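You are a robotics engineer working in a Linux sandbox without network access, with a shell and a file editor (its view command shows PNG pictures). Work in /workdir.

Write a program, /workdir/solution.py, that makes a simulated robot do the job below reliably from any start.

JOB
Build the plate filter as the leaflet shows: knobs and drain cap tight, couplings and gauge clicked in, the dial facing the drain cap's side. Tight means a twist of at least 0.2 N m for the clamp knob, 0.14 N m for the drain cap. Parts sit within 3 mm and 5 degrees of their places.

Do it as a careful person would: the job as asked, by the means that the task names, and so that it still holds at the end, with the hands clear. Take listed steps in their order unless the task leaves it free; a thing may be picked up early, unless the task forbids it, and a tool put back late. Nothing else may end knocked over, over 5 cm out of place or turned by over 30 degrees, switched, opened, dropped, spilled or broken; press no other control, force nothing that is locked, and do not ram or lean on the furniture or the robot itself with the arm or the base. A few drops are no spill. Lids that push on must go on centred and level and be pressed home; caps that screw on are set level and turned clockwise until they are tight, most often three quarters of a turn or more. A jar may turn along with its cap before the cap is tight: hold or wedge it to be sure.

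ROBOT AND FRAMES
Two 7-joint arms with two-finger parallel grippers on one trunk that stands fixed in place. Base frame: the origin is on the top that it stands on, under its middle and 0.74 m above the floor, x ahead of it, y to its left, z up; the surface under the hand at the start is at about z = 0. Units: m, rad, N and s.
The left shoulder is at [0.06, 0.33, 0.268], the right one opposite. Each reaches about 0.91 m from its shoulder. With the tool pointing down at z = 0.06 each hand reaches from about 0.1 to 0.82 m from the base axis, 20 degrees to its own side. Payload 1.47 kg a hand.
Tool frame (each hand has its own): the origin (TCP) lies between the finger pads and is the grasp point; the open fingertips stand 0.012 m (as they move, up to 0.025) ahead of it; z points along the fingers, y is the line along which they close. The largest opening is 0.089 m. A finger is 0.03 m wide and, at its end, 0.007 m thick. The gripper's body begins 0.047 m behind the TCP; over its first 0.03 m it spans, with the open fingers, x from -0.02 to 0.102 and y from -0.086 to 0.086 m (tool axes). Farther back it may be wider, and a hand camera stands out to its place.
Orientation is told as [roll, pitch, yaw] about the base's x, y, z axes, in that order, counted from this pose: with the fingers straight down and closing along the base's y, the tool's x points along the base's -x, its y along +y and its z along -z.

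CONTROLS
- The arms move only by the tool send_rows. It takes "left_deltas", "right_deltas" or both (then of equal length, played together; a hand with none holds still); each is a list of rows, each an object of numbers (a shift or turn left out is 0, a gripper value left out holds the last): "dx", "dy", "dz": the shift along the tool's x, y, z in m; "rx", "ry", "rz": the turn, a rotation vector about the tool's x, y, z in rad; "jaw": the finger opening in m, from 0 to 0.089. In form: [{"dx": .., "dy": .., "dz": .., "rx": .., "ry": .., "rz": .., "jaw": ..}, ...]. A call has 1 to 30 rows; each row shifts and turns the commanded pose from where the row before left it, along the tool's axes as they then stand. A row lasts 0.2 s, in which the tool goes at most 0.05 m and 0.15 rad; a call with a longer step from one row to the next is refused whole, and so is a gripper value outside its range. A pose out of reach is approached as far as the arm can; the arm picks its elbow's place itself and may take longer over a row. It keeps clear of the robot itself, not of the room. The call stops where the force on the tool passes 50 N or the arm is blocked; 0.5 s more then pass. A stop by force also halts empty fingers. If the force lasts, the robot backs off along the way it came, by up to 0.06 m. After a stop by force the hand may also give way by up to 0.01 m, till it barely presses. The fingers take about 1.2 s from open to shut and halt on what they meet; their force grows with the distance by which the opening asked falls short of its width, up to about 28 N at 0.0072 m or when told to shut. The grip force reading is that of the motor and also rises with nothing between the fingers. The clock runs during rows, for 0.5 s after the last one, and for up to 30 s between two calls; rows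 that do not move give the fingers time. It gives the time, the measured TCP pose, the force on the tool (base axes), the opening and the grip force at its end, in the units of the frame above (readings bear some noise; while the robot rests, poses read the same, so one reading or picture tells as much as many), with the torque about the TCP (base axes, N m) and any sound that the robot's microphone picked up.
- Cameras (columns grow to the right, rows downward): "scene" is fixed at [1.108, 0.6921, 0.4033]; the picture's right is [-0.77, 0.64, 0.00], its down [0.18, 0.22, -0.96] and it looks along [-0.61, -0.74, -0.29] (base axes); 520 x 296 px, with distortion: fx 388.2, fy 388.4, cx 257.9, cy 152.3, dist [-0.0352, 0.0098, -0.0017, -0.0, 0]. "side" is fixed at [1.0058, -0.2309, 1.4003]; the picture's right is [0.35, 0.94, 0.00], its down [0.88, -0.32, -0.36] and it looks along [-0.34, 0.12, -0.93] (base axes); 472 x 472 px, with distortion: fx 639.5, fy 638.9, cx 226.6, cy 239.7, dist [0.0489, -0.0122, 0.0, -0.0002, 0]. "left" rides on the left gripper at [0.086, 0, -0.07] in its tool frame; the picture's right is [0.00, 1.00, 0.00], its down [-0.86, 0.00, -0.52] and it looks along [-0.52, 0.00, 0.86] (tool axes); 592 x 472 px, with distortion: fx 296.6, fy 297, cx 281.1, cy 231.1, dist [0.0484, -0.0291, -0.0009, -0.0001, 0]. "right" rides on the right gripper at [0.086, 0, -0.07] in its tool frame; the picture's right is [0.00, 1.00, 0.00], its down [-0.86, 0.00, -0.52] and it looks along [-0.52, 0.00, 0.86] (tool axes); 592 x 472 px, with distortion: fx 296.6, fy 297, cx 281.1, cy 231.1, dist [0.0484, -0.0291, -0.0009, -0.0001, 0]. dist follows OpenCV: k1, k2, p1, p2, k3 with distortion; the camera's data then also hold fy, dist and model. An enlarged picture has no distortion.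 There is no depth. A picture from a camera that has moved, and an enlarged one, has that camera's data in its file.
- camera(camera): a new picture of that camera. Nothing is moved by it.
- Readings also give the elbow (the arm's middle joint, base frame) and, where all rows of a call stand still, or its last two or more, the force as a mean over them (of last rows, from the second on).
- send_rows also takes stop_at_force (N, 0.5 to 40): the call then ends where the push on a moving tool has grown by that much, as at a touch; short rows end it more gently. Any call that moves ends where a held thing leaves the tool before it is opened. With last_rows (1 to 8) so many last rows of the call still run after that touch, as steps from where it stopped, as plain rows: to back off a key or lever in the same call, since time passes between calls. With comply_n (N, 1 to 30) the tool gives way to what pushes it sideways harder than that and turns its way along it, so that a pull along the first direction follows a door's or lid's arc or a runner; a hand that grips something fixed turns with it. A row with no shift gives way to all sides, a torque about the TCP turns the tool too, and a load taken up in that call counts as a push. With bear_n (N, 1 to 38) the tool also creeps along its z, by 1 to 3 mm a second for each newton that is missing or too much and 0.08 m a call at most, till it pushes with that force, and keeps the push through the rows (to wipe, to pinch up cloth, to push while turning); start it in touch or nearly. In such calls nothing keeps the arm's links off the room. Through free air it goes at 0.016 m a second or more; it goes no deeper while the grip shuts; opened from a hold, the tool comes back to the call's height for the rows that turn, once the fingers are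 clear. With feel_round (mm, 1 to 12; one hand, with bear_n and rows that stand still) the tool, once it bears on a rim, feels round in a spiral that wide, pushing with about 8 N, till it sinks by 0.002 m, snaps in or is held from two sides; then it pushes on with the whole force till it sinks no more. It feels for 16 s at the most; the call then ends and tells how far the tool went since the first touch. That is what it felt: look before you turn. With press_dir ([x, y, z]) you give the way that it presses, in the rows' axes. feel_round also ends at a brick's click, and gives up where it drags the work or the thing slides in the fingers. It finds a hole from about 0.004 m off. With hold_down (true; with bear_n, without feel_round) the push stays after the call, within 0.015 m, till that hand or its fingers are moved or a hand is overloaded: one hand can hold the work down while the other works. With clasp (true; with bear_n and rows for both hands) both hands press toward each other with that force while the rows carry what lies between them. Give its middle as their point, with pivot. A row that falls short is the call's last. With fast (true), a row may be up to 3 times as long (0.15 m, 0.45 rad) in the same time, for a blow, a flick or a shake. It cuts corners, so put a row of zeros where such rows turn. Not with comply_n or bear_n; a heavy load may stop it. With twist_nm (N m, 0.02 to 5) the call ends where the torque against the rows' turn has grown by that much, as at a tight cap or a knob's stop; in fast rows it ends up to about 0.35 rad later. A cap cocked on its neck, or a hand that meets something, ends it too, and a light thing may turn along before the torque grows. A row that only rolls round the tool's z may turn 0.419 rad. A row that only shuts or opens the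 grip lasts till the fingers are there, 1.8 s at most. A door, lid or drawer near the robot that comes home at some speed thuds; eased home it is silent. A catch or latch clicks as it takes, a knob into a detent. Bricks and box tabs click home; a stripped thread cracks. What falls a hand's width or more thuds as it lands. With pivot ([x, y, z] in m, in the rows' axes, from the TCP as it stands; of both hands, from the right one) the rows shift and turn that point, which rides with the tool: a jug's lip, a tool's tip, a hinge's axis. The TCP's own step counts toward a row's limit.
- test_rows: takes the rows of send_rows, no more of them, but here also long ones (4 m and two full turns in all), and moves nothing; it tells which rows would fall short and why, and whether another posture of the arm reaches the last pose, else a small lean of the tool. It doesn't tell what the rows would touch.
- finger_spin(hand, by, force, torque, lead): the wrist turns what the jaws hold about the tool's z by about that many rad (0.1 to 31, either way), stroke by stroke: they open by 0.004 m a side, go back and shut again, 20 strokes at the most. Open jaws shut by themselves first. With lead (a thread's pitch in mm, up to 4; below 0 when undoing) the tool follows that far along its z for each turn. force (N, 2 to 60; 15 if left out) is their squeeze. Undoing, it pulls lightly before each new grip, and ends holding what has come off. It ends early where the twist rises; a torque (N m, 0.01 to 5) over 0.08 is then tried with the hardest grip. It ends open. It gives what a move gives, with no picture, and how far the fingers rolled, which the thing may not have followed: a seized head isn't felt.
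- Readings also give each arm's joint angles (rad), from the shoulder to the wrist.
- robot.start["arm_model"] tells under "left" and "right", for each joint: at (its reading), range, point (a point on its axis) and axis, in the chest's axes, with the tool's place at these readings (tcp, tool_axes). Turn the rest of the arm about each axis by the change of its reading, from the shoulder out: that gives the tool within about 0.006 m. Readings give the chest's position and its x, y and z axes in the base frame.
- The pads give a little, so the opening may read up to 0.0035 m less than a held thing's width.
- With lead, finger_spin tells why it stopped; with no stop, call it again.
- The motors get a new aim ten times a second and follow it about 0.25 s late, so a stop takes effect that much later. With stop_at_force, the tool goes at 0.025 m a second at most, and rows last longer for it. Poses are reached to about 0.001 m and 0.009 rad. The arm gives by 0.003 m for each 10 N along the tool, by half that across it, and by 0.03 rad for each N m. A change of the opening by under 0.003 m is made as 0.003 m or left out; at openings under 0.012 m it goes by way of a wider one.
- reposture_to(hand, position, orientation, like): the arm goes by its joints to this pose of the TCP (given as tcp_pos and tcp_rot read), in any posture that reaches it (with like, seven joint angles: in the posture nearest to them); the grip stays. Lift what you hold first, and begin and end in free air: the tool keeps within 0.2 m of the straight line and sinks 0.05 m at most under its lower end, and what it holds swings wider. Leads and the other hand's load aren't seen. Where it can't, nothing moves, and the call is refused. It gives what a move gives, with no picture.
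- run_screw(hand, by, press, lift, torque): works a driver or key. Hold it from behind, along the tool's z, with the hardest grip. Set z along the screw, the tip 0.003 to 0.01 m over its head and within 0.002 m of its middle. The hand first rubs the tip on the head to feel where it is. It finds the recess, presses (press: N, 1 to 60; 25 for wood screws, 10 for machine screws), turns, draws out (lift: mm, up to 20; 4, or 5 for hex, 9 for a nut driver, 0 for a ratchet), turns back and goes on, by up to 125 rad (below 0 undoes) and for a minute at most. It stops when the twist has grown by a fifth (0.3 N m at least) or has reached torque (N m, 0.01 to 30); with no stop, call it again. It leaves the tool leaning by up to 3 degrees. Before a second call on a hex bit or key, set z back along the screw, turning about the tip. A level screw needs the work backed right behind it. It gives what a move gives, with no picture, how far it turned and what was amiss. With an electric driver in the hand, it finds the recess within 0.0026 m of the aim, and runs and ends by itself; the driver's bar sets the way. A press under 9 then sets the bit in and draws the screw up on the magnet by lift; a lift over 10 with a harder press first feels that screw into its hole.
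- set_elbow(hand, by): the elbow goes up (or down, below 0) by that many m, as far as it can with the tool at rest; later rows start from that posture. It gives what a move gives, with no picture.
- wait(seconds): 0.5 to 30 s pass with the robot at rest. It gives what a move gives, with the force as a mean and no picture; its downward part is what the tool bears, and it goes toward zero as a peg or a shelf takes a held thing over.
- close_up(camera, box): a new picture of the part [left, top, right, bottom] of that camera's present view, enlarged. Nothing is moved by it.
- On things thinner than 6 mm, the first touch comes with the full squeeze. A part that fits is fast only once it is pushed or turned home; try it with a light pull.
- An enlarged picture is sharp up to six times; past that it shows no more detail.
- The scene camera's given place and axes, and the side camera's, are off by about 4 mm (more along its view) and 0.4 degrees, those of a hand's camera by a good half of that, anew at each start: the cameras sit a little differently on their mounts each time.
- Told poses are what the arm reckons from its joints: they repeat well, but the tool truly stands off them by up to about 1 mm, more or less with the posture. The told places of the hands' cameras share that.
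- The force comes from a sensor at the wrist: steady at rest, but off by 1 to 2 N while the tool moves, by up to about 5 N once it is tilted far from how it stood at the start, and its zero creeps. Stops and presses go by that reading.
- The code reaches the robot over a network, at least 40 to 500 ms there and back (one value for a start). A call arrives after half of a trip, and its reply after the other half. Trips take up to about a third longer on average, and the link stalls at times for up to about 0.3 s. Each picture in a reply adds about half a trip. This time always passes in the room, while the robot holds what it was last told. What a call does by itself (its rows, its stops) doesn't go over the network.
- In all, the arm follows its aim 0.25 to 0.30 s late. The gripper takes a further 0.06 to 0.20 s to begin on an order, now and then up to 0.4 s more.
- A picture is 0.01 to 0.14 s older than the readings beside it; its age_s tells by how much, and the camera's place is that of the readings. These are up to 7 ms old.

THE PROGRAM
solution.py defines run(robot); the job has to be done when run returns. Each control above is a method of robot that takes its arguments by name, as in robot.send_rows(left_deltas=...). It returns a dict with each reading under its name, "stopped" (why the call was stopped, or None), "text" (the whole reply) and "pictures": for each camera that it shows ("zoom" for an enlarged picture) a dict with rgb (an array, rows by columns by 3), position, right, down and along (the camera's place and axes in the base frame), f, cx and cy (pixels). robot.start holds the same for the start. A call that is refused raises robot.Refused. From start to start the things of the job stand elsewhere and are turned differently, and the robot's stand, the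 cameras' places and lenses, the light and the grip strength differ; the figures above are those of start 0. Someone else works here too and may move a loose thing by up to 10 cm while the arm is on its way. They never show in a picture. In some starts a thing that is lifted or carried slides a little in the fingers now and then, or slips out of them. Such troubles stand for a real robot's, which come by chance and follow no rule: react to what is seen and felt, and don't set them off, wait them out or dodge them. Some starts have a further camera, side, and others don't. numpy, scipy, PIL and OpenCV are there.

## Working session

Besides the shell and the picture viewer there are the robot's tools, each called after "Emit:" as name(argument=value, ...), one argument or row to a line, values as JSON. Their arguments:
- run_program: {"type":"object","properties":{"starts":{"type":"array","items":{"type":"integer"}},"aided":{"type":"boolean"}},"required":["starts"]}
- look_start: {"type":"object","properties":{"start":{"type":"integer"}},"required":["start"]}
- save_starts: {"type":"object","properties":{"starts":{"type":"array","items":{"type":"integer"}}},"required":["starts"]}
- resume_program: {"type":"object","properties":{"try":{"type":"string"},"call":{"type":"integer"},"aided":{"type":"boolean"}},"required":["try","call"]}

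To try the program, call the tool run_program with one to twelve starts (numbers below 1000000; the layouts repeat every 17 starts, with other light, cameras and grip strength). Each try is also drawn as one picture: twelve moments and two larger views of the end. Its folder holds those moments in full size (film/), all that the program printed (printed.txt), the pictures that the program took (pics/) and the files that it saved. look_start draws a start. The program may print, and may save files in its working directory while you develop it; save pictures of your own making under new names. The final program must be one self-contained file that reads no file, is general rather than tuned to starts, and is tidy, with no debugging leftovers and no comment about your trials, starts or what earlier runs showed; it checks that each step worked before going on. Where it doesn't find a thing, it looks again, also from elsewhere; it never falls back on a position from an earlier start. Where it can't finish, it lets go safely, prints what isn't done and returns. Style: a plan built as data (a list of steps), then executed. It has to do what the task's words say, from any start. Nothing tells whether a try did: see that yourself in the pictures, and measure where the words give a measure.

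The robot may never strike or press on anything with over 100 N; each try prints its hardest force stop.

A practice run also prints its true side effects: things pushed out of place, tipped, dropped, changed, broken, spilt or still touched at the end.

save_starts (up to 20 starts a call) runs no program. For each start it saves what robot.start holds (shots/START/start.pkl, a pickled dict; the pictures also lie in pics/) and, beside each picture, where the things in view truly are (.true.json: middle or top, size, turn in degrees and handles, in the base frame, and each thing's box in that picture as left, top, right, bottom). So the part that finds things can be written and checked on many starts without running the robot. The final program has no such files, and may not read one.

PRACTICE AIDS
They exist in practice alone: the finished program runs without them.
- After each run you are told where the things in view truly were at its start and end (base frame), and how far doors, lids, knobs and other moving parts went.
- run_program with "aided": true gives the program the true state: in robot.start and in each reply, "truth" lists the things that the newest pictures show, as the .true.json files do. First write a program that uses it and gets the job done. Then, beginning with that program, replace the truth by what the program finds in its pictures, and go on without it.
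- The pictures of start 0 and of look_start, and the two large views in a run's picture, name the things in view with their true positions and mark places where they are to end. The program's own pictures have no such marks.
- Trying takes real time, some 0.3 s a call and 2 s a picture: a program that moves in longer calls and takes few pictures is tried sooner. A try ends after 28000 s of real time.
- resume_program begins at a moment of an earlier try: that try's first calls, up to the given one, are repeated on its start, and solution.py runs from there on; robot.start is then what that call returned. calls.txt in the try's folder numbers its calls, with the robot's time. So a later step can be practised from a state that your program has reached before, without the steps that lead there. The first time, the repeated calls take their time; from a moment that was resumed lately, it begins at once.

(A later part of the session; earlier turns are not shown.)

View /tmp/m.png

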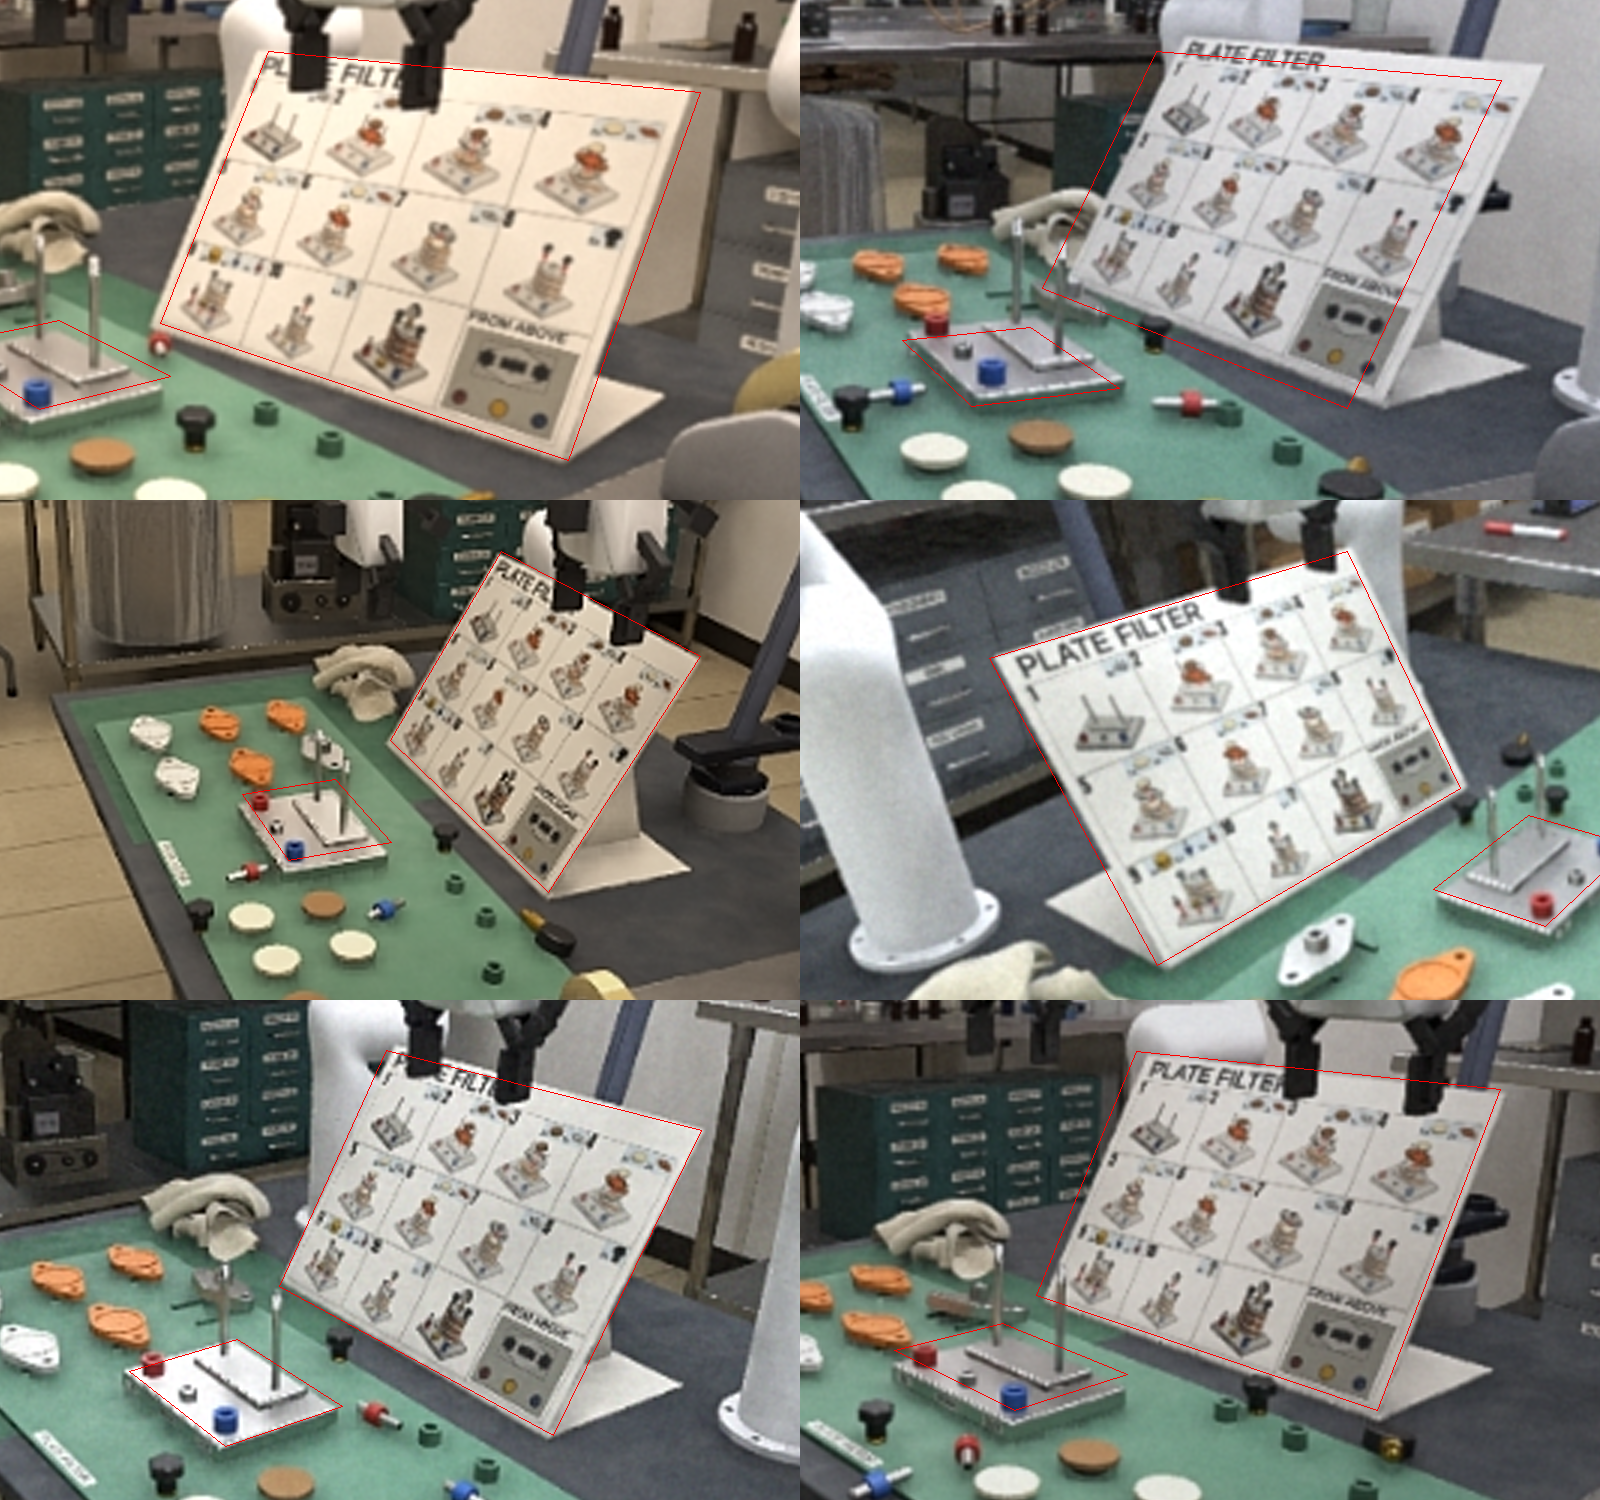

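```bash
cd /workdir && wc -l src/*.py
```

```text
    84 src/a_geometry.py
   269 src/b_shapes.py
   161 src/c_fit.py
   257 src/d_search.py
   266 src/e_arm.py
   151 src/f_clutter.py
   253 src/g_bench.py
   117 src/h_routes.py
   248 src/i_carry.py
   243 src/j_fasten.py
    73 src/k_plan.py
  2122 total
```

```bash
cd /workdir && cat src/a_geometry.py src/e_arm.py
```

```text
import itertools
from dataclasses import dataclass, replace
from functools import cached_property

import cv2
import numpy as np
from scipy.spatial import KDTree
from scipy.spatial.distance import cdist
from scipy.spatial.transform import Rotation

MM = 0.001
X, Y, Z = np.eye(3)


# ---------------------------------------------------------------- geometry

def unit(v):
    return v / np.maximum(np.linalg.norm(v, axis=-1, keepdims=True), 1e-12)


def turn(rotvec):
    return Rotation.from_rotvec(rotvec).as_matrix()


def rotvec_of(R):
    return Rotation.from_matrix(R).as_rotvec()


def frame(R=np.eye(3), p=(0, 0, 0)):
    T = np.eye(4)
    T[:3, :3], T[:3, 3] = R, p
    return T


def shifted(T, by):
    return frame(T[:3, :3], T[:3, 3] + by)


def raised(T, by):
    return shifted(T, Z * by)


def spun(T, angle):
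    """A pose turned about its own z."""
    return T @ frame(turn(Z * angle))


def inverse(T):
    return frame(T[:3, :3].T, -T[:3, :3].T @ T[:3, 3])


def apply(T, points):
    return np.asarray(points) @ T[:3, :3].T + T[:3, 3]


def heading(angle):
    return np.array([np.cos(angle), np.sin(angle), 0.0])


def wrapped(angle):
    return (angle + np.pi) % (2 * np.pi) - np.pi


def angle_between(a, b):
    return float(np.arccos(np.clip(unit(a) @ unit(b), -1, 1)))


def swing(a, b):
    """The shortest rotation that takes direction a to direction b."""
    return turn(unit(np.cross(a, b)) * angle_between(a, b))


def axes_from(z, y):
    """Right-handed axes with this z, and a y as near as can be to the one given."""
    x = unit(np.cross(y, z))
    return np.column_stack([x, np.cross(unit(z), x), unit(z)])


def flat_distance(a, b):
    return float(np.hypot(a[0] - b[0], a[1] - b[1]))


def spread(count, whole=2 * np.pi):
    return np.arange(count) * whole / count


# ---------------------------------------------------------------- an arm with its hand and camera

DOWN = np.diag([-1.0, 1.0, -1.0])
OPEN = 0.089
CAMERA = np.array([0.0857, 0.0, -0.0704])
MOUNT = frame(axes_from(np.array([-0.5171, 0, 0.8559]), -X - 0.6042 * Z), CAMERA)
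SIGHT = unit(np.array([-0.34, 0.0, 0.94]))      # a line of sight that passes between and above the fingers
WRIST, WRIST_OFFSET = np.array([0.0, 0.0, -0.247]), 0.076
ROLL_LIMIT = 2.75
ELBOW_ON_TOP = -0.15        # the third joint's angle that keeps the upper arm well off the leaflet
ROW_NAMES = ("dx", "dy", "dz", "rx", "ry", "rz")


class Trouble(Exception):
    """Something did not go as planned."""


class Hopeless(Trouble):
    """Trying again would not help."""


class Astray(Trouble):
    """Something near the hand is not where it was thought to be."""


class Slipped(Astray):
    """A part has left the fingers."""


def trouble_with(action, *arguments):
    """Do something. Gives the trouble that it ran into, if any."""
    try:
        action(*arguments)
    except Trouble as trouble:
        return trouble
    return None


def tool_axes(yaw, lean=(0, 0, 0)):
    """The tool pointing down with its camera toward a heading, then leant by a rotation vector."""
    return turn(lean) @ turn(Z * (yaw + np.pi)) @ DOWN


def yaw_and_lean(R):
    upright = swing(R[:, 2], -Z)
    x = upright @ R[:, 0]
    return np.arctan2(x[1], x[0]), -rotvec_of(upright)


def looking_at(point, R, distance):
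    """The tool's pose that has a point in the clear part of its camera's view."""
    return frame(R, point - R @ (CAMERA + SIGHT * distance))


def apart(a, b):
    """The distance and the angle between two poses."""
    step = inverse(a) @ b
    return np.linalg.norm(step[:3, 3]), np.linalg.norm(rotvec_of(step[:3, :3]))


def row_between(a, b):
    step = inverse(a) @ b
    return dict(zip(ROW_NAMES, map(float, (*step[:3, 3], *rotvec_of(step[:3, :3])))))


class Arm:
    def __init__(self, robot, side):
        self.robot, self.side = robot, side
        self.sign = 1 if side == "left" else -1
        model = robot.start["arm_model"][side]
        self.shoulder = np.array(robot.start["chest position"]) + model["point"][0]
        self.swing_sign, self.roll_sign = np.sign([model["axis"][0][2], np.dot(model["axis"][6], model["tool_axes"][2])])
        self.mount_error, self.gains, self.lens = np.eye(4), 1.0, robot.start["pictures"][side]
        self.parking = frame(tool_axes(-self.sign * 0.6), (0.33, self.sign * 0.47, 0.37))
        self.load = None        # the Part in the fingers, with its pose in the tool's frame
        self.jaw, self.shunned = OPEN, []
        self.read(robot.start)
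        self.aim = self.pose

    def read(self, reply):
        def reading(name):
            return np.array(reply[f"{self.side}_{name}"], float)
        self.pose = frame(Rotation.from_euler("xyz", reading("tcp_rot")).as_matrix() @ DOWN, reading("tcp_pos"))
        self.force, self.twist, self.opening = reading("ft_force"), reading("ft_torque")[2], float(reading("width"))
        self.joints, self.elbow, self.reply = reading("joint angles"), reading("elbow"), reply
        self.roll = self.roll_sign * self.joints[6]
        x, y, _ = self.forearm(self.pose)[1] @ self.pose[:3, :3]
        self.roll_bias = self.roll + np.arctan2(y, x)

    def call(self, control, **arguments):
        try:
            self.read(getattr(self.robot, control)(**arguments))
        except self.robot.Refused as refusal:
            raise Trouble(f"the {self.side} arm can't do that: {refusal}") from refusal
        self.aim = self.pose

    def send(self, rows, **options):
        """Play rows. Gives False if the call ended early."""
        self.call("send_rows", **{f"{self.side}_deltas": rows}, **options)
        self.jaw = rows[-1].get("jaw", self.jaw)
        if self.load and ("left the tool" in (self.reply["stopped"] or "") or self.opening < self.jaw + MM):
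            raise Slipped(f"the {self.load.kind.name} slipped out of the fingers")
        return not self.reply["stopped"]

    def forearm(self, pose):
        """Roughly where the forearm ends at a pose of the tool, and the way it points."""
        wrist, along = apply(pose, WRIST), pose[:3, 2]
        way = wrist - self.shoulder
        for _ in range(2):
            end = wrist - WRIST_OFFSET * unit(way - along * (way @ along))
            span = end - self.shoulder
            bend = np.sqrt(max(0.33 ** 2 - span @ span / 4, 0.002))
            way = unit(0.55 * span - bend * unit(np.cross(span, np.cross(Z + 0.2 * self.sign * Y, span))))
        return end, way

    def roll_at(self, pose, way=None):
        """The angle of the last joint at a pose; close to the present one, its reading is the guide."""
        x, y, _ = (self.forearm(pose)[1] if way is None else way) @ pose[:3, :3]
        close = np.linalg.norm(pose[:3, 3] - self.pose[:3, 3]) < 0.17 and pose[:3, 2] @ self.pose[:3, 2] > 0.85
        return wrapped(close * self.roll_bias - np.arctan2(y, x))

    def strain(self, pose):
        """How awkward a pose is for this arm: about 1 near a limit, infinite beyond it."""
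        lean = np.arccos(np.clip(-pose[2, 2], -1, 1))
        if lean > 1.36:
            return np.inf
        end, way = self.forearm(pose)
        stretch, roll, straight = np.linalg.norm(end - self.shoulder), abs(self.roll_at(pose, way)), way @ pose[:3, 2]
        if not 0.2 < stretch < 0.638 or roll > 2.9 or straight > 0.97:
            return np.inf
        excess = np.maximum([(stretch - 0.56) / 0.07, (roll - 2.1) / 0.6, (straight - 0.8) / 0.13], 0)
        failures = sum(np.all(np.less(apart(pose, other), (0.03, 0.2))) for other in self.shunned)
        return float(excess @ excess + 0.3 * lean ** 2 + 0.2 * stretch + failures)

    def between(self, a, b, shift, angle):
        """Poses from a to b in steps of at most this size; the hand turns the way round that its wrist allows."""
        (yaw_a, lean_a), (yaw_b, lean_b) = yaw_and_lean(a[:3, :3]), yaw_and_lean(b[:3, :3])
        spin, way = yaw_b - yaw_a, b[:3, 3] - a[:3, 3]
        near = np.linalg.norm(way[:2]) < 0.1 and apart(a, b)[1] < 0.3
        wanted = 0.0 if near else self.roll_at(a) - self.roll_at(b)
        spin += 2 * np.pi * np.round((wanted - spin) / (2 * np.pi))
        turned = np.hypot(spin, 1.4 * np.linalg.norm(lean_b - lean_a))
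        count = int(np.ceil(max(np.linalg.norm(way) / shift, turned / angle, 1e-3)))
        return [frame(tool_axes(yaw_a + t * spin, lean_a + t * (lean_b - lean_a)), a[:3, 3] + t * way)
                for t in np.arange(1, count + 1) / count]

    def path(self, stops, shift, angle, pause=0):
        """The poses of a way through these stops, resting at each corner for so many rows."""
        poses = [self.aim]
        for stop in stops:
            if max(apart(poses[-1], stop)) > 1e-5:
                poses += [poses[-1]] * pause * (len(poses) > 1) + self.between(poses[-1], stop, shift, angle)
        return poses

    def can_follow(self, stops):
        """Whether the robot says that it reaches all along these stops."""
        paths = (self.path(stops, 1.0, angle) for angle in (0.4, 0.6, 0.9, 1.4, 2.5))
        poses = next(path for path in paths if len(path) <= 31)
        rows = [row_between(a, b) for a, b in itertools.pairwise(poses)]
        try:
            return not rows or "fall short" not in self.robot.test_rows(**{f"{self.side}_deltas": rows})["text"]
        except self.robot.Refused:
            return False

    def move(self, *stops, jaw=None, shift=0.045, angle=0.135, pause=0, roaming=False, **options):
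        """Go through these poses, if roaming in short legs that mind the elbow. Gives False if a force ended the move early."""
        poses = self.path(stops, shift, angle, pause)
        while len(poses) > 1:
            leg = poses[:31]
            if roaming:
                leg = list(itertools.takewhile(
                    lambda pose: angle_between(pose[:3, 2], poses[0][:3, 2]) < 0.5 and apart(pose, poses[0])[1] < 1.7, leg))
            rows = [row_between(a, b) | ({} if jaw is None else {"jaw": float(jaw)}) for a, b in itertools.pairwise(leg)]
            if not self.send(rows, **options):
                return False
            self.expect(leg[-1])
            if roaming:
                self.straighten()
            poses = poses[len(rows):]
        return True

    def expect(self, pose):
        """Note that the arm was told to hold this pose, unless it stays away from it even when given time."""
        def arrived():
            return np.all(np.less(apart(pose, self.pose), (1.7 * MM, 0.02)))
        if not arrived():
            self.call("wait", seconds=0.5)
        if arrived():
            self.aim = pose

    def is_at(self, pose):
        return np.all(np.less(apart(self.pose, pose), (5 * MM, 0.05)))

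    def parked(self):
        return apart(self.pose, self.parking)[0] < 0.03

    def settle(self, pose, finely=False):
        """Trim away what the arm misses a pose by; finely, by the place that the camera tells."""
        for _ in range(3):
            if np.all(np.less(apart(pose, self.pose), (0.3 * MM, 0.006) if finely else (0.8 * MM, 0.008))):
                break
            self.aim = self.pose
            self.move(pose)
            if finely:
                self.look(pose[:3, 3], 0.05)

    def reposture(self, pose, like=None):
        """Go by the joints, into the posture nearest to the one given or else into one with the elbow on top."""
        angles = Rotation.from_matrix(pose[:3, :3] @ DOWN).as_euler("xyz")
        if like is None:
            swing_angle = self.swing_sign * np.arctan2(*(apply(pose, WRIST) - self.shoulder)[1::-1])
            like = (swing_angle, 0, ELBOW_ON_TOP, 1.9, 0, 1.3, self.roll_sign * self.roll_at(pose))
        self.call("reposture_to", hand=self.side, position=pose[:3, 3].tolist(), orientation=angles.tolist(),
                  like=[float(q) for q in like])
        self.expect(pose)

    def straighten(self):
        """Bring the elbow back on top if rows have let it drift to one side, where the upper arm could meet the room."""
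        aim = self.aim
        if not 0.6 < abs(self.joints[2] - ELBOW_ON_TOP) < 1.7:
            return
        lifts = (raised(aim, max(height - aim[2, 3], 0)) for height in (0.25, 0.21, 0.17))
        high = next((pose for pose in lifts if self.strain(pose) < 3), None)
        if high is not None:
            self.move(high)
            drift = np.clip(self.joints[2] - ELBOW_ON_TOP, -0.8, 0.8)
            trouble_with(self.reposture, high, self.joints + 1.2 * drift * np.array([1, 0, -1, 0, 0, 0, 0]))
            self.move(aim)

    def set_jaw(self, opening):
        aim = self.aim
        self.send([{"jaw": float(np.clip(opening, 0, OPEN))}])
        self.aim = aim

    def carried(self, tool):
        """The load, if any, as a shape with its pose when the tool is at this pose."""
        return [(self.load.kind.shape, tool @ self.load.pose)] if self.load else []

    def height_over(self, pose):
        return self.pose[2, 3] - pose[2, 3]

    def picture(self, box):
        """An enlarged picture, taken at rest. Its camera's place tells the hand's pose more finely than the readings do."""
        for _ in range(3):
            zoom = self.robot.close_up(camera=self.side, box=[int(v) for v in box])["pictures"]["zoom"]
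            before, self.pose = self.pose, camera_pose(zoom) @ inverse(MOUNT)
            if apart(before, self.pose)[0] < 1.5 * MM:
                break
        return View(zoom, self.mount_error, self.pose, self.opening, self.gains)

    def look(self, point, radius):
        """An enlarged picture of a ball round a point."""
        lens, size = self.lens, np.array(self.lens["rgb"].shape[1::-1])
        *across, depth = apply(inverse(self.pose @ MOUNT), point)
        depth = max(depth, 0.02)
        middle = lens["f"] * np.array(across) / depth + (lens["cx"], lens["cy"])
        half = np.clip(lens["f"] * radius / depth, size[1] / 12, size[1] / 2) * size / size[1]
        middle = np.clip(middle, half, size - half)
        return self.picture([*(middle - half), *(middle + half)])

    def panorama(self):
        """Two enlarged pictures that together show all that lies above the fingers."""
        height, width = self.lens["rgb"].shape[:2]
        return [self.picture([left, 0, left + 0.575 * width, 0.575 * height]) for left in (0, 0.425 * width)]
```

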